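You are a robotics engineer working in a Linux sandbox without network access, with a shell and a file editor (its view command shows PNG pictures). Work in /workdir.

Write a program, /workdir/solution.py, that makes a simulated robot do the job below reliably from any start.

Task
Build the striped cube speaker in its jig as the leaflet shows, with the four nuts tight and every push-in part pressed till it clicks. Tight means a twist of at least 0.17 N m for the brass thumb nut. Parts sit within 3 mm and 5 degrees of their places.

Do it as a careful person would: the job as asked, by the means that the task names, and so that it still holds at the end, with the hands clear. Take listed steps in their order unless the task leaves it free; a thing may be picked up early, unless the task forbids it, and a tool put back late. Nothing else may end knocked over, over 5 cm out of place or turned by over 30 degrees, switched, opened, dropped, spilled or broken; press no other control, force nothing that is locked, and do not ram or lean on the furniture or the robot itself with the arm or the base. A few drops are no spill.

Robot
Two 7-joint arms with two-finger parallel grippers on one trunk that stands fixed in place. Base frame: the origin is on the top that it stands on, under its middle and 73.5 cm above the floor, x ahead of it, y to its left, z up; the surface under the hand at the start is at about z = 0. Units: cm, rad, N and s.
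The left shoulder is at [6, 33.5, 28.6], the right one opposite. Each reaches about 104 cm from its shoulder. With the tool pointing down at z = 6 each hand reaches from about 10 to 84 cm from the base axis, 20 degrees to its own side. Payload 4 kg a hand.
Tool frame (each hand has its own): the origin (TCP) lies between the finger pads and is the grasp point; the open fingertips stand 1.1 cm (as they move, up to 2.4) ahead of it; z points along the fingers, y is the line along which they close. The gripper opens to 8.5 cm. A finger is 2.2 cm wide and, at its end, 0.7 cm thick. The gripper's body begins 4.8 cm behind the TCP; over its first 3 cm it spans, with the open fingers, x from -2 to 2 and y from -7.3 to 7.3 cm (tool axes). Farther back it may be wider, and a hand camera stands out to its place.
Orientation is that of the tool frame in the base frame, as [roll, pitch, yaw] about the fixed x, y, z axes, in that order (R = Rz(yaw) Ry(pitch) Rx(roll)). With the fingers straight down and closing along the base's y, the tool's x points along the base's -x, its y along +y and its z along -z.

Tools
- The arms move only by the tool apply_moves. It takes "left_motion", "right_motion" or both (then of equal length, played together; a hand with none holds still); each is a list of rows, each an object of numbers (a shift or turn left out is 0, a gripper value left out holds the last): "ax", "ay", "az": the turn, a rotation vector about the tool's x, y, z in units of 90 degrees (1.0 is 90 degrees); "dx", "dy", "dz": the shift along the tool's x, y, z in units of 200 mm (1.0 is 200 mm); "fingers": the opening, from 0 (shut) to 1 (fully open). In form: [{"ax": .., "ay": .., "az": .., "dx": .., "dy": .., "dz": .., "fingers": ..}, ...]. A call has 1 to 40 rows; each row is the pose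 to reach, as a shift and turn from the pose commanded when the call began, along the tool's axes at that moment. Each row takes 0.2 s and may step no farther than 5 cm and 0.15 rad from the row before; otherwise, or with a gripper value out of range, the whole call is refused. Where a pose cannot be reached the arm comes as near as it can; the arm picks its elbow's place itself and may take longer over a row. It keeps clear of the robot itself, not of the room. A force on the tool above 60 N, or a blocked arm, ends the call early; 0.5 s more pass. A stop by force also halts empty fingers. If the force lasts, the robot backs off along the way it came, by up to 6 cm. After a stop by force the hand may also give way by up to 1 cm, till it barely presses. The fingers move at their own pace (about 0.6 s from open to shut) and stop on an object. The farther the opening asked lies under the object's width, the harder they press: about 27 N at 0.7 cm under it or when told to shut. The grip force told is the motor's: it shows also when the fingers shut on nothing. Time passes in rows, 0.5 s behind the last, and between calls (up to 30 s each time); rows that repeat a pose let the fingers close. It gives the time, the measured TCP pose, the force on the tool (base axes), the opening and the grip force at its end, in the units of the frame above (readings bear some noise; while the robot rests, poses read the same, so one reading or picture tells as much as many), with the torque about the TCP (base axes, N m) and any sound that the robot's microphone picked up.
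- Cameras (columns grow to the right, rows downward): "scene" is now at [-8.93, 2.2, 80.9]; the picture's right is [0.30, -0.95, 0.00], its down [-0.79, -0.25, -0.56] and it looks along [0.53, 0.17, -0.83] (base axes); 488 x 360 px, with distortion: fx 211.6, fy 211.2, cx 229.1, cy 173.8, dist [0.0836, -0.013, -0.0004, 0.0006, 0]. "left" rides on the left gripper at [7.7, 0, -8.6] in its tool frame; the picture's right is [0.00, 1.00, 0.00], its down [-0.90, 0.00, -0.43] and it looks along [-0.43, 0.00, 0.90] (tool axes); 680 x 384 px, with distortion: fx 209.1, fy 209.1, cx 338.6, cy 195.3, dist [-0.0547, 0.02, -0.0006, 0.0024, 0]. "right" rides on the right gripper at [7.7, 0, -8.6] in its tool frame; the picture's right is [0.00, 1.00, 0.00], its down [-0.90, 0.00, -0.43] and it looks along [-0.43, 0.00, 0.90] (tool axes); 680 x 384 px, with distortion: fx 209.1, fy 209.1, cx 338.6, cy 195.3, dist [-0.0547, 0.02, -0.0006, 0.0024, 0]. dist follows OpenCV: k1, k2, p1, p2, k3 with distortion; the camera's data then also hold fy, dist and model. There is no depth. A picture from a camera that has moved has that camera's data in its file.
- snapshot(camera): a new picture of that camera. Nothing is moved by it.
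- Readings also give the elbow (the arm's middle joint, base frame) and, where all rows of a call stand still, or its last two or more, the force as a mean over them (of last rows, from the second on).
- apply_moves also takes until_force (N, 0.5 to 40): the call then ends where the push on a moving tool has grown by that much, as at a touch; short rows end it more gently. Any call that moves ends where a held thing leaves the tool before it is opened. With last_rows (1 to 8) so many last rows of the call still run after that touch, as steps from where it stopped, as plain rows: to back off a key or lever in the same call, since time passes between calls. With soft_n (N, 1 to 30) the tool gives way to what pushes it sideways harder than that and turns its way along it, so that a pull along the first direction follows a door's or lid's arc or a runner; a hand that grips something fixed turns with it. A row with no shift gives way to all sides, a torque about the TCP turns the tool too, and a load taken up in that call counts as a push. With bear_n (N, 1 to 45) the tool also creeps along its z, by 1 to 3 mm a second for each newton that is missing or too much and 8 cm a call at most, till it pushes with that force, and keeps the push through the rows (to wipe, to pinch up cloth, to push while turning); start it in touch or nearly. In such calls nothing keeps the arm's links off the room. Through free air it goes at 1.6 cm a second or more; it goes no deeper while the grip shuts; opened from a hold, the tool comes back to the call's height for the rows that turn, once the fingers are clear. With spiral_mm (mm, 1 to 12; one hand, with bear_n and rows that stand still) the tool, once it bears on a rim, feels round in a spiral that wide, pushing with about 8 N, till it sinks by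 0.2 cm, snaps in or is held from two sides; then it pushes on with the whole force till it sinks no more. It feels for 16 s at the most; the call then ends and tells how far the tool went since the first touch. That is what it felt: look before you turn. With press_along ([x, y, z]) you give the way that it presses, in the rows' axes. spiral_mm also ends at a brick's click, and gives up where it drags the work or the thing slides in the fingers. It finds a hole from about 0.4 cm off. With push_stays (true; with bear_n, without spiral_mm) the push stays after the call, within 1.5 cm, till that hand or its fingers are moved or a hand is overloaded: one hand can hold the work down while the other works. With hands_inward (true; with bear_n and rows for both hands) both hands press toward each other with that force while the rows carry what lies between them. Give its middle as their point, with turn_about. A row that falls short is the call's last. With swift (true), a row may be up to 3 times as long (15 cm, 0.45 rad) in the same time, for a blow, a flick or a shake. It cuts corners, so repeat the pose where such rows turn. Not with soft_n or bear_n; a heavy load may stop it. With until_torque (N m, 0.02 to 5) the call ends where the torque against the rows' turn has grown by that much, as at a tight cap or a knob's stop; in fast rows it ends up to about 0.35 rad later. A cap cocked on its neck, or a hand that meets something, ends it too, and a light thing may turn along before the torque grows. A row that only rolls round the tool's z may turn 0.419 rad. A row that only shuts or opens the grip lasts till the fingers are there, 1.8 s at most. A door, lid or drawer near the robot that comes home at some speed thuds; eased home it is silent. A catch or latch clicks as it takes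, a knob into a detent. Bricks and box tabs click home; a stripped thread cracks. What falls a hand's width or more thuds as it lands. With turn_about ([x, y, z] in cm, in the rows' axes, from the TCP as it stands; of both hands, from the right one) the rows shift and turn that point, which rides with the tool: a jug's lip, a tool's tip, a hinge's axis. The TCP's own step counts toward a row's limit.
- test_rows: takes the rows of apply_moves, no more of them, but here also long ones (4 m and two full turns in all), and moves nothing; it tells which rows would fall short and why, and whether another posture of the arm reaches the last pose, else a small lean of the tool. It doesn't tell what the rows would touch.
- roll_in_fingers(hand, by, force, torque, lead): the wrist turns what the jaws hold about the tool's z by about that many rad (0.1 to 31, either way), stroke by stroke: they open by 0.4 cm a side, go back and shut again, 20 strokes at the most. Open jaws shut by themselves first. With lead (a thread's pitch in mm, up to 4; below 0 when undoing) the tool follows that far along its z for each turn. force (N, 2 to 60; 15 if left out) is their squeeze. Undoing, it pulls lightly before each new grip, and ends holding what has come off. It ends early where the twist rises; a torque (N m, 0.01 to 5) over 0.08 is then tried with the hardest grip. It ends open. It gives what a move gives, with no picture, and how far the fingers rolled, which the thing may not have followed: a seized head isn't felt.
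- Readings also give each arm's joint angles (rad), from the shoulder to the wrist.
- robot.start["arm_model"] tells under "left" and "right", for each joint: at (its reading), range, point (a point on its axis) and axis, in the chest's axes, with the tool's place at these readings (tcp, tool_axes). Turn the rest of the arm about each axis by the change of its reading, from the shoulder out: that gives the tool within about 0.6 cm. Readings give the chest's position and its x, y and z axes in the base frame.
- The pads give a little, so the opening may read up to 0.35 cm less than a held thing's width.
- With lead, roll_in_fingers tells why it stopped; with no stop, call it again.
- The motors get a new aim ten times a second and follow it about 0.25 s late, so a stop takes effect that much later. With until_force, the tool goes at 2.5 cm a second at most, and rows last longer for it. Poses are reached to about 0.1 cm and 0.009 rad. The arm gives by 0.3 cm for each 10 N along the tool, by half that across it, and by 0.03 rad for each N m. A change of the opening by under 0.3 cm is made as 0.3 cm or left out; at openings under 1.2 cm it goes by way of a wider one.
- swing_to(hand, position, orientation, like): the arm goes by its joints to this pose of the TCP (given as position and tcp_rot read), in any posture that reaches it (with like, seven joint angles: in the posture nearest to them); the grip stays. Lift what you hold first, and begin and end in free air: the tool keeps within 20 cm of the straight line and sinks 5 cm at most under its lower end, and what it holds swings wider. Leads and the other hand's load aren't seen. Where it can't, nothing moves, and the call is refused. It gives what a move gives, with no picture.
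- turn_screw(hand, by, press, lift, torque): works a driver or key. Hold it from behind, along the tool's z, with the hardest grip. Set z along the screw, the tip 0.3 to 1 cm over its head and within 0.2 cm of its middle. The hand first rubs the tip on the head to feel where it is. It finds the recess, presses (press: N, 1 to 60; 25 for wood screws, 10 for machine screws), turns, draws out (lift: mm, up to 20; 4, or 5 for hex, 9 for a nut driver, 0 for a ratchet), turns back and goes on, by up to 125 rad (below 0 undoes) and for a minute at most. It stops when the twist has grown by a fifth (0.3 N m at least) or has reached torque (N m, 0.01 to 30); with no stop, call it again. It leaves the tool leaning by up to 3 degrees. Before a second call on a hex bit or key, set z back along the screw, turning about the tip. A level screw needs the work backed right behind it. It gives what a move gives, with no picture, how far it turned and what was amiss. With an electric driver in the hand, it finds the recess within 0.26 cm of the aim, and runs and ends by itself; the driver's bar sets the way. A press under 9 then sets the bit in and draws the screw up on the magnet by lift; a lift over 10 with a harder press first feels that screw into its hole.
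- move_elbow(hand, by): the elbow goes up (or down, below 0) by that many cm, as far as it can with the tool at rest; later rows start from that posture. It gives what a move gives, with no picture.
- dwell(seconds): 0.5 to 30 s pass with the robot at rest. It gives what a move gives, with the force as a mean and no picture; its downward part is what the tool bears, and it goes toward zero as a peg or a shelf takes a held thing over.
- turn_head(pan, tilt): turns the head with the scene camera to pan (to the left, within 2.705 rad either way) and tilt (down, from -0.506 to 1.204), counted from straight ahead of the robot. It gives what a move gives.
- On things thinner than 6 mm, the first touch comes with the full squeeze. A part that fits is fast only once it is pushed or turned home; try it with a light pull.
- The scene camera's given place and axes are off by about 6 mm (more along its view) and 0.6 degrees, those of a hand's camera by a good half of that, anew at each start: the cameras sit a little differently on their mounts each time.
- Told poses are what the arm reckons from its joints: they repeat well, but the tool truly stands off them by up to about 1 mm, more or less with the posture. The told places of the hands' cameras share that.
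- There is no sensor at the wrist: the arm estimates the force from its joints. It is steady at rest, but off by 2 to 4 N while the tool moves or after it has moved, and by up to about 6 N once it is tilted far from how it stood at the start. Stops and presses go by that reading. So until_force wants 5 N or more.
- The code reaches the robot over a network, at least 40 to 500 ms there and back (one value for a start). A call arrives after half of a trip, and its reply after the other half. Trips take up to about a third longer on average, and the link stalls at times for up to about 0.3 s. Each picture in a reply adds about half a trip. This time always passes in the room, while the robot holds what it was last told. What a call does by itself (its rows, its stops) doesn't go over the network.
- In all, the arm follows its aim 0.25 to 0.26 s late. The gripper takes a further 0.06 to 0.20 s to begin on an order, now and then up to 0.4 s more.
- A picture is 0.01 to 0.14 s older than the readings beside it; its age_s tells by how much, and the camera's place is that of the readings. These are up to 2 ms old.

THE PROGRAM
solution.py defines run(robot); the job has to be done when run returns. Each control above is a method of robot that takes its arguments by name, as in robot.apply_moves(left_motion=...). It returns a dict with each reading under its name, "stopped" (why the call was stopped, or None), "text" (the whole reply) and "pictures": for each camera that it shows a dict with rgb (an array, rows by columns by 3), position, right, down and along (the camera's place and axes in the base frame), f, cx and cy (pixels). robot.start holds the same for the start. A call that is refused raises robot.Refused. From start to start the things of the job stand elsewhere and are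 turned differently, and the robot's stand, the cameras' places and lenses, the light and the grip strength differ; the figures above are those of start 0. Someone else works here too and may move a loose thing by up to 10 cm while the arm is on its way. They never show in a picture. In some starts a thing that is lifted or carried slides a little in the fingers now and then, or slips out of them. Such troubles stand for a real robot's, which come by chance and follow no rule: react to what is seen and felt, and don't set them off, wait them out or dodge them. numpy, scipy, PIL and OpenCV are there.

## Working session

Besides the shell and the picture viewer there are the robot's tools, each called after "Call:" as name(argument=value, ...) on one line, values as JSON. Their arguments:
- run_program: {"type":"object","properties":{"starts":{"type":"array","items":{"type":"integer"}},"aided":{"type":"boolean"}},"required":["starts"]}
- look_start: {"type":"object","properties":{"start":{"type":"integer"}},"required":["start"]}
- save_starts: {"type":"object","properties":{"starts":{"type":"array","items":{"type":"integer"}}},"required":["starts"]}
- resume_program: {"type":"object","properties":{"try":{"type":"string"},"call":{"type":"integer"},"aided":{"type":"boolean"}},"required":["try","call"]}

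Start 0 reads:
time: 0.0
left_position: [47.2, 50.84, 32.93]
left_tcp_rot: [3.142, 0.0, -3.142]
left_contact_force: [0.0, 0.0, 0.0]
left_torque: [0.0, 0.0, 0.0]
left_opening: 8.52
left_grasp_force: 0.0
left_joint angles: [-0.056, 0.351, 0.522, 1.395, -0.173, 1.442, -2.567]
left_elbow: [20.7, 34.49, 68.0]
right_position: [37.59, -1.77, 26.6]
right_tcp_rot: [-3.141, 0.0, 3.141]
right_contact_force: [0.0, 0.0, 0.0]
right_torque: [0.0, 0.0, 0.0]
right_opening: 8.52
right_grasp_force: 0.1
right_joint angles: [0.752, 0.36, -0.035, 1.55, 0.014, 1.232, 2.353]
right_elbow: [17.21, -23.3, 68.01]
chest position: [0.01, -0.0, 28.59]
chest axes: [[1.0, 0.0, 0.0], [0.0, 1.0, 0.0], [0.0, 0.0, 1.0]]
head pan, tilt: [0.302, 0.981]
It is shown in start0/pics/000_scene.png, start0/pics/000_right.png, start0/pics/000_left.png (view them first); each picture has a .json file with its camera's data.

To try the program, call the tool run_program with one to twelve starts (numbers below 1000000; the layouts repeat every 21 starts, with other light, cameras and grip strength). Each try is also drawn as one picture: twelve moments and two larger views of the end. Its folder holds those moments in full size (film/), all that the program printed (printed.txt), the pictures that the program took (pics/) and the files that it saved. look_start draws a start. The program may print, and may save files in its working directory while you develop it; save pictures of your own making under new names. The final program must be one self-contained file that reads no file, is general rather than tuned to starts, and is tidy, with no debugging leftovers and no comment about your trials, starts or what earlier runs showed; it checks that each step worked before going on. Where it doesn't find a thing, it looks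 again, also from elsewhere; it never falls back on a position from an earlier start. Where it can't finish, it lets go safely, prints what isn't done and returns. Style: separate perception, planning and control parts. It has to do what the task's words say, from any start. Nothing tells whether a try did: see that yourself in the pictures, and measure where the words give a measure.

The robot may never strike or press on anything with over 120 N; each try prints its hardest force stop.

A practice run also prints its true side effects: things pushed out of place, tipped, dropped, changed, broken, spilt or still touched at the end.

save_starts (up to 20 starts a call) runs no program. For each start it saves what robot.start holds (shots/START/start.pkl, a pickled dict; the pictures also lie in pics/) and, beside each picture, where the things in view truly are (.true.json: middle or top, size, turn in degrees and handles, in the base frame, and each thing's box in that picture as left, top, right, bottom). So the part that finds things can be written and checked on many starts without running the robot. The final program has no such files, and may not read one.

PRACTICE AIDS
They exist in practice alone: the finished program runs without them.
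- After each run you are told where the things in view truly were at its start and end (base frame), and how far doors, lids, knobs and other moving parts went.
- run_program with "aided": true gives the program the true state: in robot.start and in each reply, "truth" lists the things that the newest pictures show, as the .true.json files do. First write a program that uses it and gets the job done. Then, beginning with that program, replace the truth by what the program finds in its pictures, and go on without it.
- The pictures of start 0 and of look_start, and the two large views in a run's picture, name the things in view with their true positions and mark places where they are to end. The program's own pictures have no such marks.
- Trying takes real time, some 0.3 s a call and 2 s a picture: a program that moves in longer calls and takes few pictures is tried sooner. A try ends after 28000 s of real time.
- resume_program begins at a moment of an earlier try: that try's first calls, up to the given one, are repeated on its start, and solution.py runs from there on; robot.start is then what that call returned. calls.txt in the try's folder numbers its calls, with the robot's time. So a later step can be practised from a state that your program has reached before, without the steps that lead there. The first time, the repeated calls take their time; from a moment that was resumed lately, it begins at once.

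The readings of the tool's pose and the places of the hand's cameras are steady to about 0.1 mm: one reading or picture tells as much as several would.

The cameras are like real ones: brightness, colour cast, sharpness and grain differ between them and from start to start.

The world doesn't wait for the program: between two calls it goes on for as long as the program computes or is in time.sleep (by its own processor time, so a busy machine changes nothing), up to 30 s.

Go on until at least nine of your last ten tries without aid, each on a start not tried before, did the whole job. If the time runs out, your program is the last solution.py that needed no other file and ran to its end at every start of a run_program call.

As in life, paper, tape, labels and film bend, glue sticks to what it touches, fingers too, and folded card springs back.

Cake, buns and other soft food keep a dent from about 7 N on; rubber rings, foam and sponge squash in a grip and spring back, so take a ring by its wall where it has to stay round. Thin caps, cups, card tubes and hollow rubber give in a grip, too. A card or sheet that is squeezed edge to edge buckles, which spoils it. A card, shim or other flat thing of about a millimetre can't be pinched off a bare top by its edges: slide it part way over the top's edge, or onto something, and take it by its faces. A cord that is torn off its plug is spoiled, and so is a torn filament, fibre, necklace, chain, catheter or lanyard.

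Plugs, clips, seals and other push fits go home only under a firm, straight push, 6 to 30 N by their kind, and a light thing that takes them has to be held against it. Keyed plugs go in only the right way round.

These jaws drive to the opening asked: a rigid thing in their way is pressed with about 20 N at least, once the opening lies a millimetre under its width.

```bash
cd /workdir; ls -laR . | head -50; cat start0/pics/*.json; nproc; free -g; python3 -V; pip list 2>/dev/null
```

```text
.:
total 16
drwxr-xr-x  4 agent agent 4096 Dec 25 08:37 .
drwxr-xr-x 22 root  root  4096 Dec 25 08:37 ..
drwxr-xr-x  2 agent agent 4096 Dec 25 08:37 pics
drwxr-xr-x  3 agent agent 4096 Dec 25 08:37 start0

./pics:
total 8
drwxr-xr-x 2 agent agent 4096 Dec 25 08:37 .
drwxr-xr-x 4 agent agent 4096 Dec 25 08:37 ..

./start0:
total 12
drwxr-xr-x 3 agent agent 4096 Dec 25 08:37 .
drwxr-xr-x 4 agent agent 4096 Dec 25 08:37 ..
drwxr-xr-x 2 agent agent 4096 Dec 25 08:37 pics

./start0/pics:
total 1024
drwxr-xr-x 2 agent agent   4096 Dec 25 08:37 .
drwxr-xr-x 3 agent agent   4096 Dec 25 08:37 ..
-rw-r--r-- 1 agent agent    267 Jan  1  1970 000_left.json
-rw-r--r-- 1 agent agent 378389 Jan  1  1970 000_left.png
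-rw-r--r-- 1 agent agent    269 Jan  1  1970 000_right.json
-rw-r--r-- 1 agent agent 371670 Jan  1  1970 000_right.png
-rw-r--r-- 1 agent agent    269 Jan  1  1970 000_scene.json
-rw-r--r-- 1 agent agent 272585 Jan  1  1970 000_scene.png
{"position": [39.52, 50.86, 41.58], "right": [0.0003, 1.0, 0.0001], "down": [0.9024, -0.0002, 0.4308], "along": [0.4308, -0.0, -0.9024], "f": 209.1, "cx": 338.6, "cy": 195.3, "fy": 209.1, "dist": [-0.0547, 0.02, -0.0006, 0.0024, 0], "model": "radial", "age_s": 0.033}{"position": [29.94, -1.71, 35.13], "right": [0.0005, 1.0, -0.0004], "down": [0.902, -0.0003, 0.4316], "along": [0.4316, -0.0006, -0.902], "f": 209.1, "cx": 338.6, "cy": 195.3, "fy": 209.1, "dist": [-0.0547, 0.02, -0.0006, 0.0024, 0], "model": "radial", "age_s": 0.048}{"position": [-8.93, 2.2, 80.9], "right": [0.2968, -0.9549, 0.0], "down": [-0.7936, -0.2467, -0.5562], "along": [0.5312, 0.1651, -0.831], "f": 211.6, "cx": 229.1, "cy": 173.8, "fy": 211.2, "dist": [0.0836, -0.013, -0.0004, 0.0006, 0], "model": "radial", "age_s": 0.023}2
               total        used        free      shared  buff/cache   available
Mem:               3           0           3           0           0           3
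Swap:              0           0           0
Python 3.13.15
```

View /workdir/start0/pics/000_scene.png

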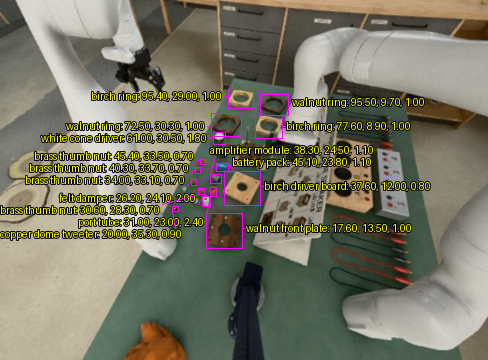

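View /workdir/start0/pics/000_right.png

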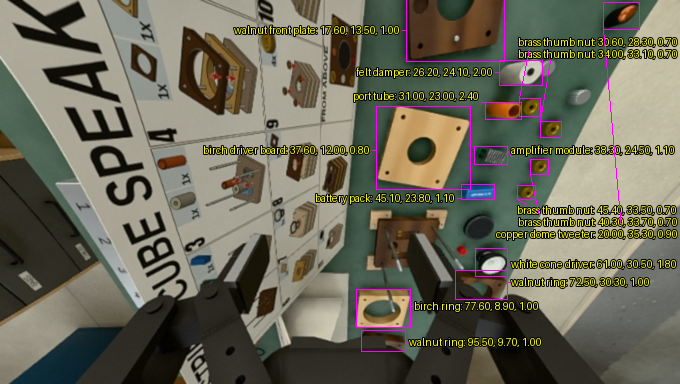

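View /workdir/start0/pics/000_left.png

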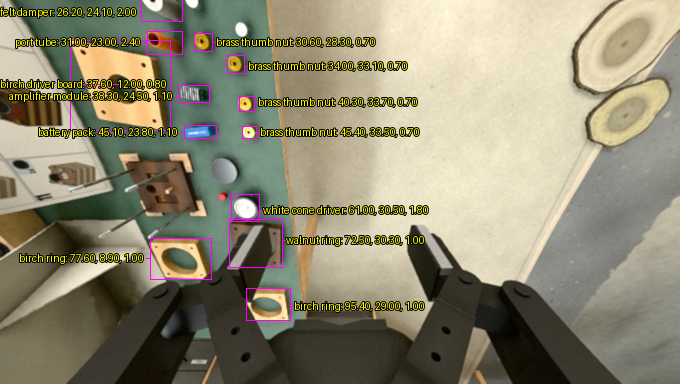

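Call:
save_starts(starts=[0,1,2,3,4,5,6,7,8,9,10,11,12,13,14,15,16,17,18,19])

```text
shots/0: start.pkl, pics/000_scene.true.json, pics/000_right.true.json, pics/000_left.true.json
shots/1: start.pkl, pics/000_scene.true.json, pics/000_right.true.json, pics/000_left.true.json
shots/2: start.pkl, pics/000_scene.true.json, pics/000_right.true.json, pics/000_left.true.json
shots/3: start.pkl, pics/000_scene.true.json, pics/000_right.true.json, pics/000_left.true.json
shots/4: start.pkl, pics/000_scene.true.json, pics/000_right.true.json, pics/000_left.true.json
shots/5: start.pkl, pics/000_scene.true.json, pics/000_right.true.json, pics/000_left.true.json
shots/6: start.pkl, pics/000_scene.true.json, pics/000_right.true.json, pics/000_left.true.json
shots/7: start.pkl, pics/000_scene.true.json, pics/000_right.true.json, pics/000_left.true.json
shots/8: start.pkl, pics/000_scene.true.json, pics/000_right.true.json, pics/000_left.true.json
shots/9: start.pkl, pics/000_scene.true.json, pics/000_right.true.json, pics/000_left.true.json
shots/10: start.pkl, pics/000_scene.true.json, pics/000_right.true.json, pics/000_left.true.json
shots/11: start.pkl, pics/000_scene.true.json, pics/000_right.true.json, pics/000_left.true.json
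shots/12: start.pkl, pics/000_scene.true.json, pics/000_right.true.json, pics/000_left.true.json
shots/13: start.pkl, pics/000_scene.true.json, pics/000_right.true.json, pics/000_left.true.json
shots/14: start.pkl, pics/000_scene.true.json, pics/000_right.true.json, pics/000_left.true.json
shots/15: start.pkl, pics/000_scene.true.json, pics/000_right.true.json, pics/000_left.true.json
shots/16: start.pkl, pics/000_scene.true.json, pics/000_right.true.json, pics/000_left.true.json
shots/17: start.pkl, pics/000_scene.true.json, pics/000_right.true.json, pics/000_left.true.json
shots/18: start.pkl, pics/000_scene.true.json, pics/000_right.true.json, pics/000_left.true.json
shots/19: start.pkl, pics/000_scene.true.json, pics/000_right.true.json, pics/000_left.true.json
```

Call:
look_start(start=1)

```text
time: 0.0
left_position: [46.51, 45.38, 30.07]
left_tcp_rot: [-3.141, 0.0, 3.142]
left_contact_force: [0.0, 0.0, 0.0]
left_torque: [0.0, 0.0, 0.0]
left_opening: 8.52
left_grasp_force: 0.1
left_joint angles: [0.229, 0.328, 0.735, 1.557, -0.223, 1.342, -2.613]
left_elbow: [19.79, 30.5, 68.28]
right_position: [37.6, 1.65, 32.34]
right_tcp_rot: [3.14, 0.0, 3.141]
right_contact_force: [0.0, 0.0, 0.0]
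right_torque: [0.0, 0.0, 0.0]
right_opening: 8.52
right_grasp_force: 0.1
right_joint angles: [0.855, 0.382, 0.042, 1.326, -0.017, 1.433, 2.327]
right_elbow: [16.69, -21.49, 67.61]
chest position: [-0.01, 0.01, 28.57]
chest axes: [[1.0, 0.0, 0.0], [0.0, 1.0, 0.0], [0.0, 0.0, 1.0]]
head pan, tilt: [0.344, 1.012]
pictures: runs/002_start1/pics/000_scene.png, runs/002_start1/pics/000_right.png, runs/002_start1/pics/000_left.png
```

```bash
cd /workdir; cat shots/0/pics/000_scene.true.json; echo; cat shots/0/pics/000_right.true.json; echo; python3 -c "
import pickle
d=pickle.load(open('shots/0/start.pkl','rb'))
for k,v in d.items():
    if k=='pictures':
        for c,p in v.items(): print(c,{a:(b if a!='rgb' else b.shape) for a,b in p.items()})
    else: print(k,repr(v))
"; python3 -c "
import numpy, scipy, cv2, PIL; print(numpy.__version__, scipy.__version__, cv2.__version__, PIL.__version__)"; ls shots/0/pics; python3 -c "import matplotlib" ; python3 -c "import torch"; python3 -c "import sklearn"; which gcc g++
```

```text
{"time_s": 0.0, "things": [{"name": "felt damper", "centre": [26.2, 24.1, 2.0], "size": [2.7, 2.7, 4.0], "yaw": -178.0, "tilt": 0, "foot_top_z": [0.0, 4.0], "box": [202, 196, 210, 206]}, {"name": "birch ring", "centre": [95.4, 29.0, 1.0], "size": [12.0, 12.0, 1.9], "yaw": 178.0, "tilt": 0, "foot_top_z": [0.0, 1.9], "box": [228, 89, 253, 108]}, {"name": "walnut ring", "centre": [72.5, 30.3, 1.0], "size": [12.0, 12.0, 1.9], "yaw": 172.0, "tilt": 0, "foot_top_z": [0.0, 1.9], "box": [211, 113, 241, 136]}, {"name": "birch ring", "centre": [77.6, 8.9, 1.0], "size": [12.0, 12.0, 1.9], "yaw": 178.0, "tilt": 0, "foot_top_z": [0.0, 1.9], "box": [255, 115, 282, 138]}, {"name": "walnut ring", "centre": [95.5, 9.7, 1.0], "size": [12.0, 12.0, 1.9], "yaw": 166.0, "tilt":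 0, "foot_top_z": [0.0, 1.9], "box": [260, 94, 288, 115]}, {"name": "birch driver board", "centre": [37.6, 12.0, 0.8], "size": [12.0, 12.0, 1.6], "yaw": 170.0, "tilt": 0, "foot_top_z": [0.0, 1.6], "box": [224, 171, 260, 205]}, {"name": "white cone driver", "centre": [61.0, 30.5, 1.8], "size": [5.6, 5.6, 3.6], "yaw": 176.0, "tilt": 0, "foot_top_z": [0.0, 3.6], "box": [213, 132, 225, 144]}, {"name": "walnut front plate", "centre": [17.6, 13.5, 1.0], "size": [12.0, 12.0, 2.0], "yaw": -171.0, "tilt": 0, "foot_top_z": [0.0, 2.0], "box": [206, 213, 242, 248]}, {"name": "battery pack", "centre": [45.1, 23.8, 1.1], "size": [1.8, 5.0, 2.2], "yaw": -175.0, "tilt": 0, "foot_top_z": [0.0, 2.2], "box": [216, 163, 228, 171]}, {"name": "amplifier module", "centre": [38.3, 24.5, 1.1], "size": [2.0, 4.4, 2.2], "yaw": 168.0, "tilt": 0, "foot_top_z": [0.0, 2.2], "box": [210, 174, 221, 183]}, {"name": "port tube", "centre": [31.0, 23.0, 2.4], "size": [2.0, 2.0, 4.8], "yaw": 175.0, "tilt": 0, "foot_top_z": [0.0, 4.8], "box": [210, 187, 216, 196]}, {"name": "brass thumb nut", "centre": [45.4, 33.5, 0.7], "size": [2.4, 2.4, 1.4], "yaw": 152.0, "tilt": 0, "foot_top_z": [0.0, 1.4], "box": [200, 159, 205, 164]}, {"name": "brass thumb nut", "centre": [40.3, 33.7, 0.7], "size": [2.4, 2.4, 1.4], "yaw": -179.0, "tilt": 0, "foot_top_z": [0.0, 1.4], "box": [195, 167, 200, 173]}, {"name": "brass thumb nut", "centre": [34.0, 33.1, 0.7], "size": [2.4, 2.4, 1.4], "yaw": -164.0, "tilt": 0, "foot_top_z": [0.0, 1.4], "box": [191, 179, 196, 185]}, {"name": "brass thumb nut", "centre": [30.6, 28.3, 0.7], "size": [2.4, 2.4, 1.4], "yaw": -175.0, "tilt": 0, "foot_top_z": [0.0, 1.4], "box": [198, 188, 204, 194]}, {"name": "copper dome tweeter", "centre": [20.0, 35.3, 0.9], "size": [1.9, 1.9, 1.8], "yaw": -158.0, "tilt":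 0, "foot_top_z": [0.0, 1.8], "box": [172, 206, 178, 211]}]}
{"time_s": 0.0, "things": [{"name": "felt damper", "centre": [26.2, 24.1, 2.0], "size": [2.7, 2.7, 4.0], "yaw": -178.0, "tilt": 0, "foot_top_z": [0.0, 4.0], "box": [499, 60, 542, 85]}, {"name": "birch ring", "centre": [95.4, 29.0, 1.0], "size": [12.0, 12.0, 1.9], "yaw": 178.0, "tilt": 0, "foot_top_z": [0.0, 1.9]}, {"name": "walnut ring", "centre": [72.5, 30.3, 1.0], "size": [12.0, 12.0, 1.9], "yaw": 172.0, "tilt": 0, "foot_top_z": [0.0, 1.9], "box": [455, 270, 507, 299]}, {"name": "birch ring", "centre": [77.6, 8.9, 1.0], "size": [12.0, 12.0, 1.9], "yaw": 178.0, "tilt": 0, "foot_top_z": [0.0, 1.9], "box": [356, 289, 410, 327]}, {"name": "walnut ring", "centre": [95.5, 9.7, 1.0], "size": [12.0, 12.0, 1.9], "yaw": 166.0, "tilt": 0, "foot_top_z": [0.0, 1.9], "box": [361, 330, 405, 351]}, {"name": "birch driver board", "centre": [37.6, 12.0, 0.8], "size": [12.0, 12.0, 1.6], "yaw": 170.0, "tilt": 0, "foot_top_z": [0.0, 1.6], "box": [376, 106, 470, 189]}, {"name": "white cone driver", "centre": [61.0, 30.5, 1.8], "size": [5.6, 5.6, 3.6], "yaw": 176.0, "tilt": 0, "foot_top_z": [0.0, 3.6], "box": [475, 248, 507, 276]}, {"name": "walnut front plate", "centre": [17.6, 13.5, 1.0], "size": [12.0, 12.0, 2.0], "yaw": -171.0, "tilt": 0, "foot_top_z": [0.0, 2.0], "box": [406, -3, 504, 61]}, {"name": "battery pack", "centre": [45.1, 23.8, 1.1], "size": [1.8, 5.0, 2.2], "yaw": -175.0, "tilt": 0, "foot_top_z": [0.0, 2.2], "box": [461, 184, 494, 199]}, {"name": "amplifier module", "centre": [38.3, 24.5, 1.1], "size": [2.0, 4.4, 2.2], "yaw": 168.0, "tilt": 0, "foot_top_z": [0.0, 2.2], "box": [474, 146, 507, 164]}, {"name": "port tube", "centre": [31.0, 23.0, 2.4], "size": [2.0, 2.0, 4.8], "yaw": 175.0, "tilt": 0, "foot_top_z": [0.0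, 4.8], "box": [485, 102, 521, 119]}, {"name": "brass thumb nut", "centre": [45.4, 33.5, 0.7], "size": [2.4, 2.4, 1.4], "yaw": 152.0, "tilt": 0, "foot_top_z": [0.0, 1.4], "box": [517, 185, 535, 199]}, {"name": "brass thumb nut", "centre": [40.3, 33.7, 0.7], "size": [2.4, 2.4, 1.4], "yaw": -179.0, "tilt": 0, "foot_top_z": [0.0, 1.4], "box": [530, 159, 548, 174]}, {"name": "brass thumb nut", "centre": [34.0, 33.1, 0.7], "size": [2.4, 2.4, 1.4], "yaw": -164.0, "tilt": 0, "foot_top_z": [0.0, 1.4], "box": [540, 121, 561, 137]}, {"name": "brass thumb nut", "centre": [30.6, 28.3, 0.7], "size": [2.4, 2.4, 1.4], "yaw": -175.0, "tilt": 0, "foot_top_z": [0.0, 1.4], "box": [519, 98, 540, 116]}, {"name": "copper dome tweeter", "centre": [20.0, 35.3, 0.9], "size": [1.9, 1.9, 1.8], "yaw": -158.0, "tilt": 0, "foot_top_z": [0.0, 1.8], "box": [603, 2, 639, 29]}]}
stopped None
text 'time: 0.0\nleft_position: [47.2, 50.84, 32.93]\nleft_tcp_rot: [3.142, 0.0, -3.142]\nleft_contact_force: [0.0, 0.0, 0.0]\nleft_torque: [0.0, 0.0, 0.0]\nleft_opening: 8.52\nleft_grasp_force: 0.0\nleft_joint angles: [-0.056, 0.351, 0.522, 1.395, -0.173, 1.442, -2.567]\nleft_elbow: [20.7, 34.49, 68.0]\nright_position: [37.59, -1.77, 26.6]\nright_tcp_rot: [-3.141, 0.0, 3.141]\nright_contact_force: [0.0, 0.0, 0.0]\nright_torque: [0.0, 0.0, 0.0]\nright_opening: 8.52\nright_grasp_force: 0.1\nright_joint angles: [0.752, 0.36, -0.035, 1.55, 0.014, 1.232, 2.353]\nright_elbow: [17.21, -23.3, 68.01]\nchest position: [0.01, -0.0, 28.59]\nchest axes: [[1.0, 0.0, 0.0], [0.0, 1.0, 0.0], [0.0, 0.0, 1.0]]\nhead pan, tilt: [0.302, 0.981]'
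time 0.0
left_position [47.2, 50.84, 32.93]
left_tcp_rot [3.142, 0.0, -3.142]
left_contact_force [0.0, 0.0, 0.0]
left_torque [0.0, 0.0, 0.0]
left_opening 8.52
left_grasp_force 0.0
left_joint angles [-0.056, 0.351, 0.522, 1.395, -0.173, 1.442, -2.567]
left_elbow [20.7, 34.49, 68.0]
right_position [37.59, -1.77, 26.6]
right_tcp_rot [-3.141, 0.0, 3.141]
right_contact_force [0.0, 0.0, 0.0]
right_torque [0.0, 0.0, 0.0]
right_opening 8.52
right_grasp_force 0.1
right_joint angles [0.752, 0.36, -0.035, 1.55, 0.014, 1.232, 2.353]
right_elbow [17.21, -23.3, 68.01]
chest position [0.01, -0.0, 28.59]
chest axes [[1.0, 0.0, 0.0], [0.0, 1.0, 0.0], [0.0, 0.0, 1.0]]
head pan, tilt [0.302, 0.981]
scene {'position': array([-8.93,  2.2 , 80.9 ]), 'right': array([ 0.2968, -0.9549,  0.    ]), 'down': array([-0.7936, -0.2467, -0.5562]), 'along': array([ 0.5312,  0.1651, -0.831 ]), 'f': 211.6, 'cx': 229.1, 'cy': 173.8, 'fy': 211.2, 'dist': array([ 0.0836, -0.013 , -0.0004,  0.0006,  0.    ]), 'model': 'radial', 'age_s': 0.023, 'rgb': (360, 488, 3)}
right {'position': array([29.94, -1.71, 35.13]), 'right': array([ 5.e-04,  1.e+00, -4.e-04]), 'down': array([ 9.020e-01, -3.000e-04,  4.316e-01]), 'along': array([ 4.316e-01, -6.000e-04, -9.020e-01]), 'f': 209.1, 'cx': 338.6, 'cy': 195.3, 'fy': 209.1, 'dist': array([-0.0547,  0.02  , -0.0006,  0.0024,  0.    ]), 'model': 'radial', 'age_s': 0.048, 'rgb': (384, 680, 3)}
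left {'position': array([39.52, 50.86, 41.58]), 'right': array([3.e-04, 1.e+00, 1.e-04]), 'down': array([ 9.024e-01, -2.000e-04,  4.308e-01]), 'along': array([ 0.4308, -0.    , -0.9024]), 'f': 209.1, 'cx': 338.6, 'cy': 195.3, 'fy': 209.1, 'dist': array([-0.0547,  0.02  , -0.0006,  0.0024,  0.    ]), 'model': 'radial', 'age_s': 0.033, 'rgb': (384, 680, 3)}
arm_model {'left': {'at': [-0.05655, 0.35029, 0.52185, 1.39469, -0.17279, 1.44234, -2.5672], 'range': [[-3.05433, 3.05433], [-2.19911, 2.19911], [-3.05433, 3.05433], [0.03491, 2.53073], [-3.05433, 3.05433], [-2.04204, 2.04204], [-3.05433, 3.05433]], 'point': [[6.0, 33.0, -12.83], [5.97, 33.54, 0.0], [13.14, 34.58, 19.76], [20.68, 34.45, 39.42], [38.36, 45.15, 36.63], [47.19, 50.84, 35.27], [47.19, 50.83, 18.52]], 'axis': [[0.0, 0.0, -1.0], [-0.0565, 0.9984, 0.0], [0.3426, 0.0194, 0.9393], [-0.5164, 0.8391, 0.171], [0.8327, 0.5387, -0.1284], [-0.5431, 0.8397, 0.0005], [-0.0006, 0.0003, -1.0]], 'slides': [False, False, False, False, False, False, False], 'tcp': [47.19, 50.83, 4.32], 'tool_axes': [[-1.0, 0.0003, 0.0006], [0.0003, 1.0, 0.0003], [-0.0006, 0.0003, -1.0]]}, 'right': {'at': [0.75206, 0.35989, -0.03508, 1.54968, 0.01344, 1.2322, 2.35183], 'range': [[-3.05433, 3.05433], [-2.19911, 2.19911], [-3.05433, 3.05433], [0.03491, 2.53073], [-3.05433, 3.05433], [-2.04204, 2.04204], [-3.05433, 3.05433]], 'point': [[6.0, -33.0, -12.83], [6.37, -33.39, 0.0], [12.21, -28.8, 19.69], [17.17, -23.29, 39.39], [30.57, -8.88, 32.48], [37.59, -1.78, 28.96], [37.59, -1.77, 12.22]], 'axis': [[0.0, 0.0, 1.0], [-0.6832, 0.7303, 0.0], [-0.2571, -0.2405, -0.936], [-0.7067, 0.7074, 0.0123], [-0.6644, -0.6695, 0.3321], [-0.7099, 0.7043, -0.0004], [-0.0003, 0.0002, 1.0]], 'slides': [False, False, False, False, False, False, False], 'tcp': [37.59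, -1.77, -1.99], 'tool_axes': [[-1.0, 0.0003, -0.0003], [0.0003, 1.0, -0.0002], [0.0003, -0.0002, -1.0]]}}
2.3.5 1.16.1 4.12.0 12.3.0
000_left.json
000_left.png
000_left.true.json
000_right.json
000_right.png
000_right.true.json
000_scene.json
000_scene.png
000_scene.true.jsonTraceback (most recent call last):
  File "<string>", line 1, in <module>
    import matplotlib
ModuleNotFoundError: No module named 'matplotlib'
Traceback (most recent call last):
  File "<string>", line 1, in <module>
    import torch
ModuleNotFoundError: No module named 'torch'
Traceback (most recent call last):
  File "<string>", line 1, in <module>
    import sklearn
ModuleNotFoundError: No module named 'sklearn'
which: no gcc in (/usr/local/sbin:/usr/local/bin:/usr/sbin:/usr/bin:/sbin:/bin)
which: no g++ in (/usr/local/sbin:/usr/local/bin:/usr/sbin:/usr/bin:/sbin:/bin)
```

View /workdir/runs/002_start1/pics/000_right.png

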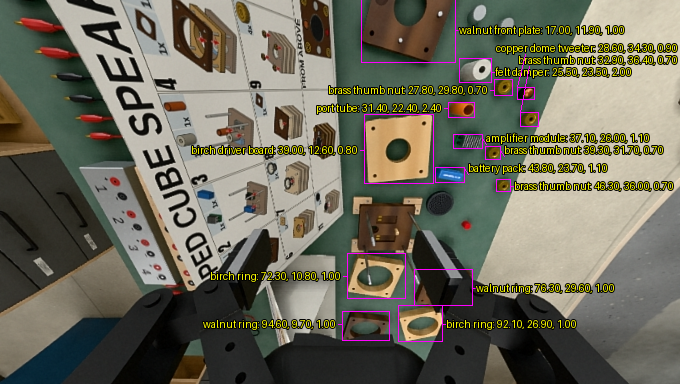

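```bash
cd /workdir; mkdir -p dev/v; cat > dev/tab.py <<'E'
import json,pickle,glob
for s in range(20):
    seen={}
    for c in ['scene','right','left']:
        for t in json.load(open(f'shots/{s}/pics/000_{c}.true.json'))['things']:
            seen[(t['name'],tuple(t['centre']))]=t
    d=pickle.load(open(f'shots/{s}/start.pkl','rb'))
    print('==',s,d['left_position'],d['right_position'],d['head pan, tilt'],d['chest position'], d['pictures']['right']['f'],d['pictures']['right']['rgb'].shape,d['pictures']['left']['f'])
    print('   ','; '.join(f"{k[0]} {t['centre'][0]},{t['centre'][1]} y{t['yaw']:.0f}"+(f" s{t['size']}" if s<3 else '') for k,t in sorted(seen.items())))
E
python3 dev/tab.py
python3 -c "
import pickle,numpy as np,cv2
for cam in ['scene','right','left']:
  ims=[pickle.load(open(f'shots/{s}/start.pkl','rb'))['pictures'][cam]['rgb'] for s in range(12)]
  n=4 if cam=='scene' else 3
  M=np.vstack([np.hstack(ims[i:i+n]) for i in range(0,12,n)])
  cv2.imwrite(f'dev/v/m_{cam}.png',M[...,::-1])
"
```

```text
== 0 [47.2, 50.84, 32.93] [37.59, -1.77, 26.6] [0.302, 0.981] [0.01, -0.0, 28.59] 209.1 (384, 680, 3) 209.1
    amplifier module 38.3,24.5 y168 s[2.0, 4.4, 2.2]; battery pack 45.1,23.8 y-175 s[1.8, 5.0, 2.2]; birch driver board 37.6,12.0 y170 s[12.0, 12.0, 1.6]; birch ring 77.6,8.9 y178 s[12.0, 12.0, 1.9]; birch ring 95.4,29.0 y178 s[12.0, 12.0, 1.9]; brass thumb nut 30.6,28.3 y-175 s[2.4, 2.4, 1.4]; brass thumb nut 34.0,33.1 y-164 s[2.4, 2.4, 1.4]; brass thumb nut 40.3,33.7 y-179 s[2.4, 2.4, 1.4]; brass thumb nut 45.4,33.5 y152 s[2.4, 2.4, 1.4]; copper dome tweeter 20.0,35.3 y-158 s[1.9, 1.9, 1.8]; felt damper 26.2,24.1 y-178 s[2.7, 2.7, 4.0]; port tube 31.0,23.0 y175 s[2.0, 2.0, 4.8]; walnut front plate 17.6,13.5 y-171 s[12.0, 12.0, 2.0]; walnut ring 72.5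,30.3 y172 s[12.0, 12.0, 1.9]; walnut ring 95.5,9.7 y166 s[12.0, 12.0, 1.9]; white cone driver 61.0,30.5 y176 s[5.6, 5.6, 3.6]
== 1 [46.51, 45.38, 30.07] [37.6, 1.65, 32.34] [0.344, 1.012] [-0.01, 0.01, 28.57] 209.1 (384, 680, 3) 209.1
    amplifier module 37.1,26.0 y175 s[2.0, 4.4, 2.2]; battery pack 43.8,23.7 y171 s[1.8, 5.0, 2.2]; birch driver board 39.0,12.6 y-174 s[12.0, 12.0, 1.6]; birch ring 72.3,10.8 y169 s[12.0, 12.0, 1.9]; birch ring 92.1,26.9 y-162 s[12.0, 12.0, 1.9]; brass thumb nut 27.8,29.8 y158 s[2.4, 2.4, 1.4]; brass thumb nut 32.9,36.4 y179 s[2.4, 2.4, 1.4]; brass thumb nut 39.3,31.7 y-149 s[2.4, 2.4, 1.4]; brass thumb nut 46.3,36.0 y-174 s[2.4, 2.4, 1.4]; copper dome tweeter 28.6,34.3 y-179 s[1.9, 1.9, 1.8]; felt damper 25.5,23.5 y161 s[2.7, 2.7, 4.0]; port tube 31.4,22.4 y156 s[2.0, 2.0, 4.8]; walnut front plate 17.0,11.9 y166 s[12.0, 12.0, 2.0]; walnut ring 76.3,29.6 y175 s[12.0, 12.0, 1.9]; walnut ring 94.6,9.7 y170 s[12.0, 12.0, 1.9]; white cone driver 63.3,25.7 y158 s[5.6, 5.6, 3.6]
== 2 [45.74, 42.86, 34.8] [37.36, 4.64, 26.57] [0.304, 0.972] [0.01, -0.02, 28.59] 209.1 (384, 680, 3) 209.1
    amplifier module 36.5,23.6 y175 s[2.0, 4.4, 2.2]; battery pack 45.2,25.4 y163 s[1.8, 5.0, 2.2]; birch driver board 38.2,12.5 y-171 s[12.0, 12.0, 1.6]; birch ring 74.0,10.9 y-178 s[12.0, 12.0, 1.9]; birch ring 92.1,26.8 y176 s[12.0, 12.0, 1.9]; brass thumb nut 28.1,32.3 y-177 s[2.4, 2.4, 1.4]; brass thumb nut 35.3,33.2 y179 s[2.4, 2.4, 1.4]; brass thumb nut 40.6,32.7 y156 s[2.4, 2.4, 1.4]; brass thumb nut 47.8,33.8 y175 s[2.4, 2.4, 1.4]; copper dome tweeter 21.6,25.9 y164 s[1.9, 1.9, 1.8]; felt damper 26.1,25.2 y178 s[2.7, 2.7, 4.0]; port tube 30.3,23.8 y174 s[2.0, 2.0, 4.8]; walnut front plate 18.3,12.0 y175 s[12.0, 12.0, 2.0]; walnut ring 75.6,28.5 y152 s[12.0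, 12.0, 1.9]; walnut ring 95.7,11.7 y178 s[12.0, 12.0, 1.9]; white cone driver 61.3,26.8 y-154 s[5.6, 5.6, 3.6]
== 3 [42.95, 49.28, 33.92] [37.46, 3.26, 27.36] [0.403, 0.822] [-0.01, 0.01, 28.56] 209.1 (384, 680, 3) 209.1
    amplifier module 42.8,22.6 y-180; battery pack 47.5,24.8 y178; birch driver board 43.8,12.2 y178; birch ring 79.8,14.8 y177; birch ring 96.6,26.7 y-164; brass thumb nut 35.2,32.7 y-149; brass thumb nut 41.0,34.5 y-156; brass thumb nut 46.5,36.4 y175; brass thumb nut 48.7,30.8 y-174; copper dome tweeter 24.2,25.4 y-168; felt damper 28.4,26.8 y-180; port tube 39.1,26.1 y167; walnut front plate 28.3,10.0 y-161; walnut ring 80.5,30.1 y170; walnut ring 100.8,10.6 y176; white cone driver 68.0,28.1 y-176
== 4 [46.5, 59.04, 25.19] [37.28, 4.98, 28.32] [0.319, 0.96] [-0.01, 0.0, 28.59] 209.1 (384, 680, 3) 209.1
    amplifier module 37.9,23.2 y176; battery pack 42.8,23.2 y163; birch driver board 39.1,10.3 y-170; birch ring 73.7,9.6 y-169; birch ring 91.9,26.7 y-170; brass thumb nut 29.3,36.0 y-162; brass thumb nut 33.6,28.7 y-169; brass thumb nut 41.2,29.0 y-163; brass thumb nut 44.4,34.2 y172; copper dome tweeter 24.6,36.7 y-177; felt damper 37.6,34.5 y160; port tube 33.2,20.3 y165; walnut front plate 22.7,12.3 y-179; walnut ring 75.6,30.2 y-179; walnut ring 94.7,10.5 y174; white cone driver 61.9,25.0 y155
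== 5 [42.14, 46.49, 28.19] [37.62, -0.85, 27.03] [0.3, 0.984] [-0.01, 0.01, 28.58] 209.1 (384, 680, 3) 209.1
    amplifier module 40.0,21.2 y176; battery pack 44.7,22.2 y-172; birch driver board 39.2,9.9 y172; birch ring 73.8,9.1 y-173; birch ring 94.0,29.7 y-165; brass thumb nut 26.9,30.2 y170; brass thumb nut 33.2,31.5 y148; brass thumb nut 46.0,28.4 y-179; brass thumb nut 47.1,34.9 y149; copper dome tweeter 27.3,18.3 y162; felt damper 31.9,23.3 y140; port tube 41.6,28.0 y151; walnut front plate 18.3,8.5 y175; walnut ring 76.9,26.6 y-160; walnut ring 95.2,10.7 y-171; white cone driver 64.6,27.7 y177
== 6 [39.18, 49.82, 35.09] [37.41, 4.62, 25.45] [0.361, 0.979] [-0.01, -0.0, 28.6] 209.1 (384, 680, 3) 209.1
    amplifier module 39.7,25.7 y-171; battery pack 44.0,25.1 y171; birch driver board 40.6,11.0 y165; birch ring 73.7,12.0 y-172; birch ring 91.3,30.7 y-176; brass thumb nut 27.5,29.7 y-173; brass thumb nut 33.2,29.2 y-156; brass thumb nut 38.2,34.9 y-179; brass thumb nut 44.5,33.5 y178; copper dome tweeter 21.4,22.5 y-179; felt damper 27.1,25.3 y176; port tube 35.4,24.5 y172; walnut front plate 23.0,12.4 y168; walnut ring 75.5,29.4 y170; walnut ring 90.7,11.4 y176; white cone driver 62.6,24.9 y152
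== 7 [43.66, 45.0, 24.64] [37.64, 1.03, 30.95] [0.23, 0.96] [0.02, -0.0, 28.58] 209.1 (384, 680, 3) 209.1
    amplifier module 38.6,22.5 y-174; battery pack 42.6,21.2 y-177; birch driver board 40.1,10.9 y-177; birch ring 73.8,10.8 y-175; birch ring 91.9,27.7 y-166; brass thumb nut 26.8,34.9 y-167; brass thumb nut 32.9,32.3 y158; brass thumb nut 45.0,30.2 y-179; brass thumb nut 48.4,36.3 y174; copper dome tweeter 18.9,26.3 y164; felt damper 29.9,26.9 y172; port tube 34.1,28.1 y176; walnut front plate 20.8,10.7 y-171; walnut ring 74.2,26.5 y178; walnut ring 93.5,10.9 y180; white cone driver 63.4,24.1 y174
== 8 [48.21, 57.61, 28.58] [37.36, 4.64, 32.52] [0.452, 1.011] [0.0, -0.0, 28.59] 209.1 (384, 680, 3) 209.1
    amplifier module 38.0,26.5 y179; battery pack 43.7,22.9 y-174; birch driver board 40.0,12.0 y173; birch ring 74.8,9.3 y179; birch ring 92.7,25.3 y-172; brass thumb nut 33.3,32.1 y-157; brass thumb nut 39.9,32.7 y172; brass thumb nut 45.2,29.3 y149; brass thumb nut 46.4,34.1 y-180; copper dome tweeter 20.8,26.7 y141; felt damper 26.4,28.1 y168; port tube 31.0,24.2 y167; walnut front plate 19.1,12.6 y-160; walnut ring 73.0,26.5 y159; walnut ring 95.8,9.7 y168; white cone driver 60.8,30.2 y-180
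== 9 [48.46, 55.57, 24.69] [37.54, -2.93, 28.77] [0.389, 1.061] [-0.01, -0.01, 28.57] 209.1 (384, 680, 3) 209.1
    amplifier module 38.0,28.3 y-168; battery pack 43.2,22.9 y162; birch driver board 41.7,11.2 y171; birch ring 76.3,9.2 y177; birch ring 94.6,26.7 y-178; brass thumb nut 28.7,28.8 y-180; brass thumb nut 33.4,27.5 y174; brass thumb nut 44.8,29.9 y161; brass thumb nut 45.1,35.6 y153; copper dome tweeter 21.0,27.0 y149; felt damper 27.4,23.6 y-179; port tube 34.7,23.0 y161; walnut front plate 26.8,13.8 y178; walnut ring 79.4,26.1 y173; walnut ring 96.0,10.5 y177; white cone driver 60.8,31.9 y163
== 10 [42.86, 45.73, 33.48] [37.35, 4.64, 28.46] [0.539, 0.969] [-0.01, -0.01, 28.58] 209.1 (384, 680, 3) 209.1
    amplifier module 36.8,23.7 y-176; battery pack 42.7,22.8 y148; birch driver board 39.2,9.7 y177; birch ring 75.1,10.4 y171; birch ring 94.6,27.5 y175; brass thumb nut 32.5,19.3 y177; brass thumb nut 34.6,30.5 y-151; brass thumb nut 43.1,32.6 y158; brass thumb nut 56.4,34.3 y-168; copper dome tweeter 29.6,33.7 y167; felt damper 22.8,26.8 y-162; port tube 29.5,27.9 y-168; walnut front plate 22.8,8.5 y-174; walnut ring 76.4,28.0 y164; walnut ring 91.8,12.0 y178; white cone driver 61.3,26.6 y165
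== 11 [47.66, 44.62, 30.77] [37.61, -0.54, 26.05] [0.478, 1.033] [0.0, -0.03, 28.58] 209.1 (384, 680, 3) 209.1
    amplifier module 32.7,18.3 y166; battery pack 44.7,25.2 y-154; birch driver board 42.3,12.6 y175; birch ring 73.7,15.6 y-171; birch ring 92.4,26.8 y-163; brass thumb nut 28.3,27.9 y176; brass thumb nut 33.7,33.7 y-172; brass thumb nut 39.7,30.0 y-172; brass thumb nut 42.9,35.1 y178; copper dome tweeter 16.6,22.5 y164; felt damper 23.5,23.8 y154; port tube 35.4,25.6 y164; walnut front plate 22.1,12.8 y-169; walnut ring 76.7,31.0 y177; walnut ring 93.0,10.7 y172; white cone driver 61.1,30.9 y165
== 12 [47.7, 48.48, 29.88] [37.6, -0.11, 33.09] [0.274, 0.974] [-0.01, 0.01, 28.57] 209.1 (384, 680, 3) 209.1
    amplifier module 35.9,23.0 y176; battery pack 47.1,16.3 y174; birch driver board 36.6,12.1 y175; birch ring 74.6,14.7 y180; birch ring 90.7,29.2 y-171; brass thumb nut 27.9,36.0 y-174; brass thumb nut 38.9,35.6 y-161; brass thumb nut 40.2,29.8 y175; brass thumb nut 45.2,29.9 y174; copper dome tweeter 21.5,23.0 y169; felt damper 32.0,29.9 y155; port tube 30.8,21.9 y-146; walnut front plate 18.1,13.2 y-166; walnut ring 75.5,31.6 y178; walnut ring 96.8,10.9 y-169; white cone driver 62.1,26.8 y-153
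== 13 [37.95, 43.17, 32.92] [37.4, -4.0, 34.62] [0.593, 0.833] [-0.01, 0.0, 28.58] 209.1 (384, 680, 3) 209.1
    amplifier module 42.3,24.7 y-159; battery pack 51.4,21.9 y-167; birch driver board 43.2,10.5 y167; birch ring 79.0,11.8 y180; birch ring 98.0,27.2 y-175; brass thumb nut 32.0,33.8 y175; brass thumb nut 38.3,32.2 y-165; brass thumb nut 45.2,36.0 y160; brass thumb nut 48.9,30.0 y169; copper dome tweeter 37.6,36.4 y-175; felt damper 32.2,20.8 y180; port tube 37.9,26.1 y180; walnut front plate 27.5,11.2 y175; walnut ring 83.3,27.0 y173; walnut ring 93.6,11.1 y179; white cone driver 67.2,25.6 y-169
== 14 [43.9, 41.13, 25.27] [37.54, -2.0, 29.98] [0.38, 0.941] [-0.02, -0.01, 28.57] 209.1 (384, 680, 3) 209.1
    amplifier module 36.8,27.0 y-175; battery pack 46.8,24.3 y-176; birch driver board 36.8,8.6 y171; birch ring 76.5,9.6 y180; birch ring 92.7,27.1 y165; brass thumb nut 30.5,34.2 y152; brass thumb nut 39.8,32.9 y-157; brass thumb nut 41.8,23.4 y176; brass thumb nut 45.4,34.1 y160; copper dome tweeter 20.7,26.4 y172; felt damper 28.8,20.6 y-153; port tube 34.3,21.5 y171; walnut front plate 21.8,10.4 y-175; walnut ring 76.2,30.2 y173; walnut ring 95.0,11.6 y175; white cone driver 63.8,24.4 y-144
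== 15 [44.63, 48.39, 30.7] [37.67, -0.76, 32.55] [0.541, 0.937] [0.02, -0.01, 28.57] 209.1 (384, 680, 3) 209.1
    amplifier module 45.3,26.3 y-175; battery pack 49.8,25.2 y-172; birch driver board 47.5,13.4 y179; birch ring 79.9,13.3 y175; birch ring 98.1,27.8 y-166; brass thumb nut 38.3,35.5 y-168; brass thumb nut 38.8,29.9 y-161; brass thumb nut 43.8,32.2 y-165; brass thumb nut 48.9,31.6 y-175; copper dome tweeter 30.4,35.1 y-147; felt damper 29.5,24.1 y-178; port tube 39.4,24.5 y164; walnut front plate 25.9,13.8 y171; walnut ring 79.5,28.1 y180; walnut ring 97.0,12.1 y170; white cone driver 66.9,27.3 y-165
== 16 [45.94, 55.96, 32.56] [37.55, 1.46, 27.16] [0.567, 0.948] [-0.0, -0.01, 28.6] 209.1 (384, 680, 3) 209.1
    amplifier module 48.2,18.8 y-176; battery pack 44.0,23.6 y-174; birch driver board 38.5,11.8 y-176; birch ring 75.8,11.6 y176; birch ring 96.4,28.8 y156; brass thumb nut 33.8,34.5 y155; brass thumb nut 39.3,29.2 y-171; brass thumb nut 40.0,33.6 y164; brass thumb nut 45.0,33.7 y-167; copper dome tweeter 18.9,25.0 y158; felt damper 26.6,32.0 y-163; port tube 39.4,23.4 y-169; walnut front plate 19.5,10.1 y175; walnut ring 79.4,28.0 y172; walnut ring 95.8,12.8 y179; white cone driver 61.5,26.1 y150
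== 17 [51.28, 41.83, 28.46] [37.26, -5.18, 33.62] [0.147, 0.916] [0.0, 0.0, 28.58] 209.1 (384, 680, 3) 209.1
    amplifier module 46.9,22.1 y-168; battery pack 65.9,33.5 y163; birch driver board 53.2,12.1 y-179; birch ring 84.7,8.7 y-174; birch ring 102.4,28.8 y171; brass thumb nut 39.7,17.9 y151; brass thumb nut 44.4,30.8 y175; brass thumb nut 48.1,35.8 y-148; brass thumb nut 53.4,25.7 y-162; copper dome tweeter 38.3,29.0 y170; felt damper 36.6,23.1 y-178; port tube 48.7,29.7 y-166; walnut front plate 28.0,13.9 y-179; walnut ring 83.9,28.1 y-174; walnut ring 100.3,13.7 y172; white cone driver 72.1,24.2 y-176
== 18 [41.51, 43.12, 34.99] [37.5, 2.67, 28.39] [0.197, 0.951] [-0.01, 0.01, 28.59] 209.1 (384, 680, 3) 209.1
    amplifier module 38.7,31.0 y162; battery pack 56.2,32.6 y-169; birch driver board 39.7,11.5 y169; birch ring 71.8,10.7 y-177; birch ring 92.2,26.6 y165; brass thumb nut 32.5,34.1 y-178; brass thumb nut 37.2,36.5 y-180; brass thumb nut 45.8,28.4 y-148; brass thumb nut 46.1,23.1 y161; copper dome tweeter 29.6,27.5 y167; felt damper 28.5,23.2 y-165; port tube 41.2,21.9 y178; walnut front plate 23.8,12.2 y169; walnut ring 75.1,29.5 y178; walnut ring 94.9,11.0 y-176; white cone driver 63.5,24.8 y-157
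== 19 [40.6, 54.68, 35.09] [37.46, 3.8, 34.07] [0.625, 0.904] [-0.01, 0.0, 28.57] 209.1 (384, 680, 3) 209.1
    amplifier module 36.9,29.3 y-165; battery pack 45.2,22.9 y-172; birch driver board 38.0,12.4 y177; birch ring 74.1,11.5 y176; birch ring 92.9,29.4 y167; brass thumb nut 30.1,35.5 y164; brass thumb nut 35.9,35.7 y-173; brass thumb nut 42.0,34.7 y163; brass thumb nut 47.7,34.4 y-170; copper dome tweeter 14.7,20.3 y-168; felt damper 28.8,27.9 y155; port tube 45.6,28.4 y163; walnut front plate 22.0,9.1 y-177; walnut ring 76.2,26.7 y168; walnut ring 95.0,12.2 y-169; white cone driver 61.8,23.6 y-150
```

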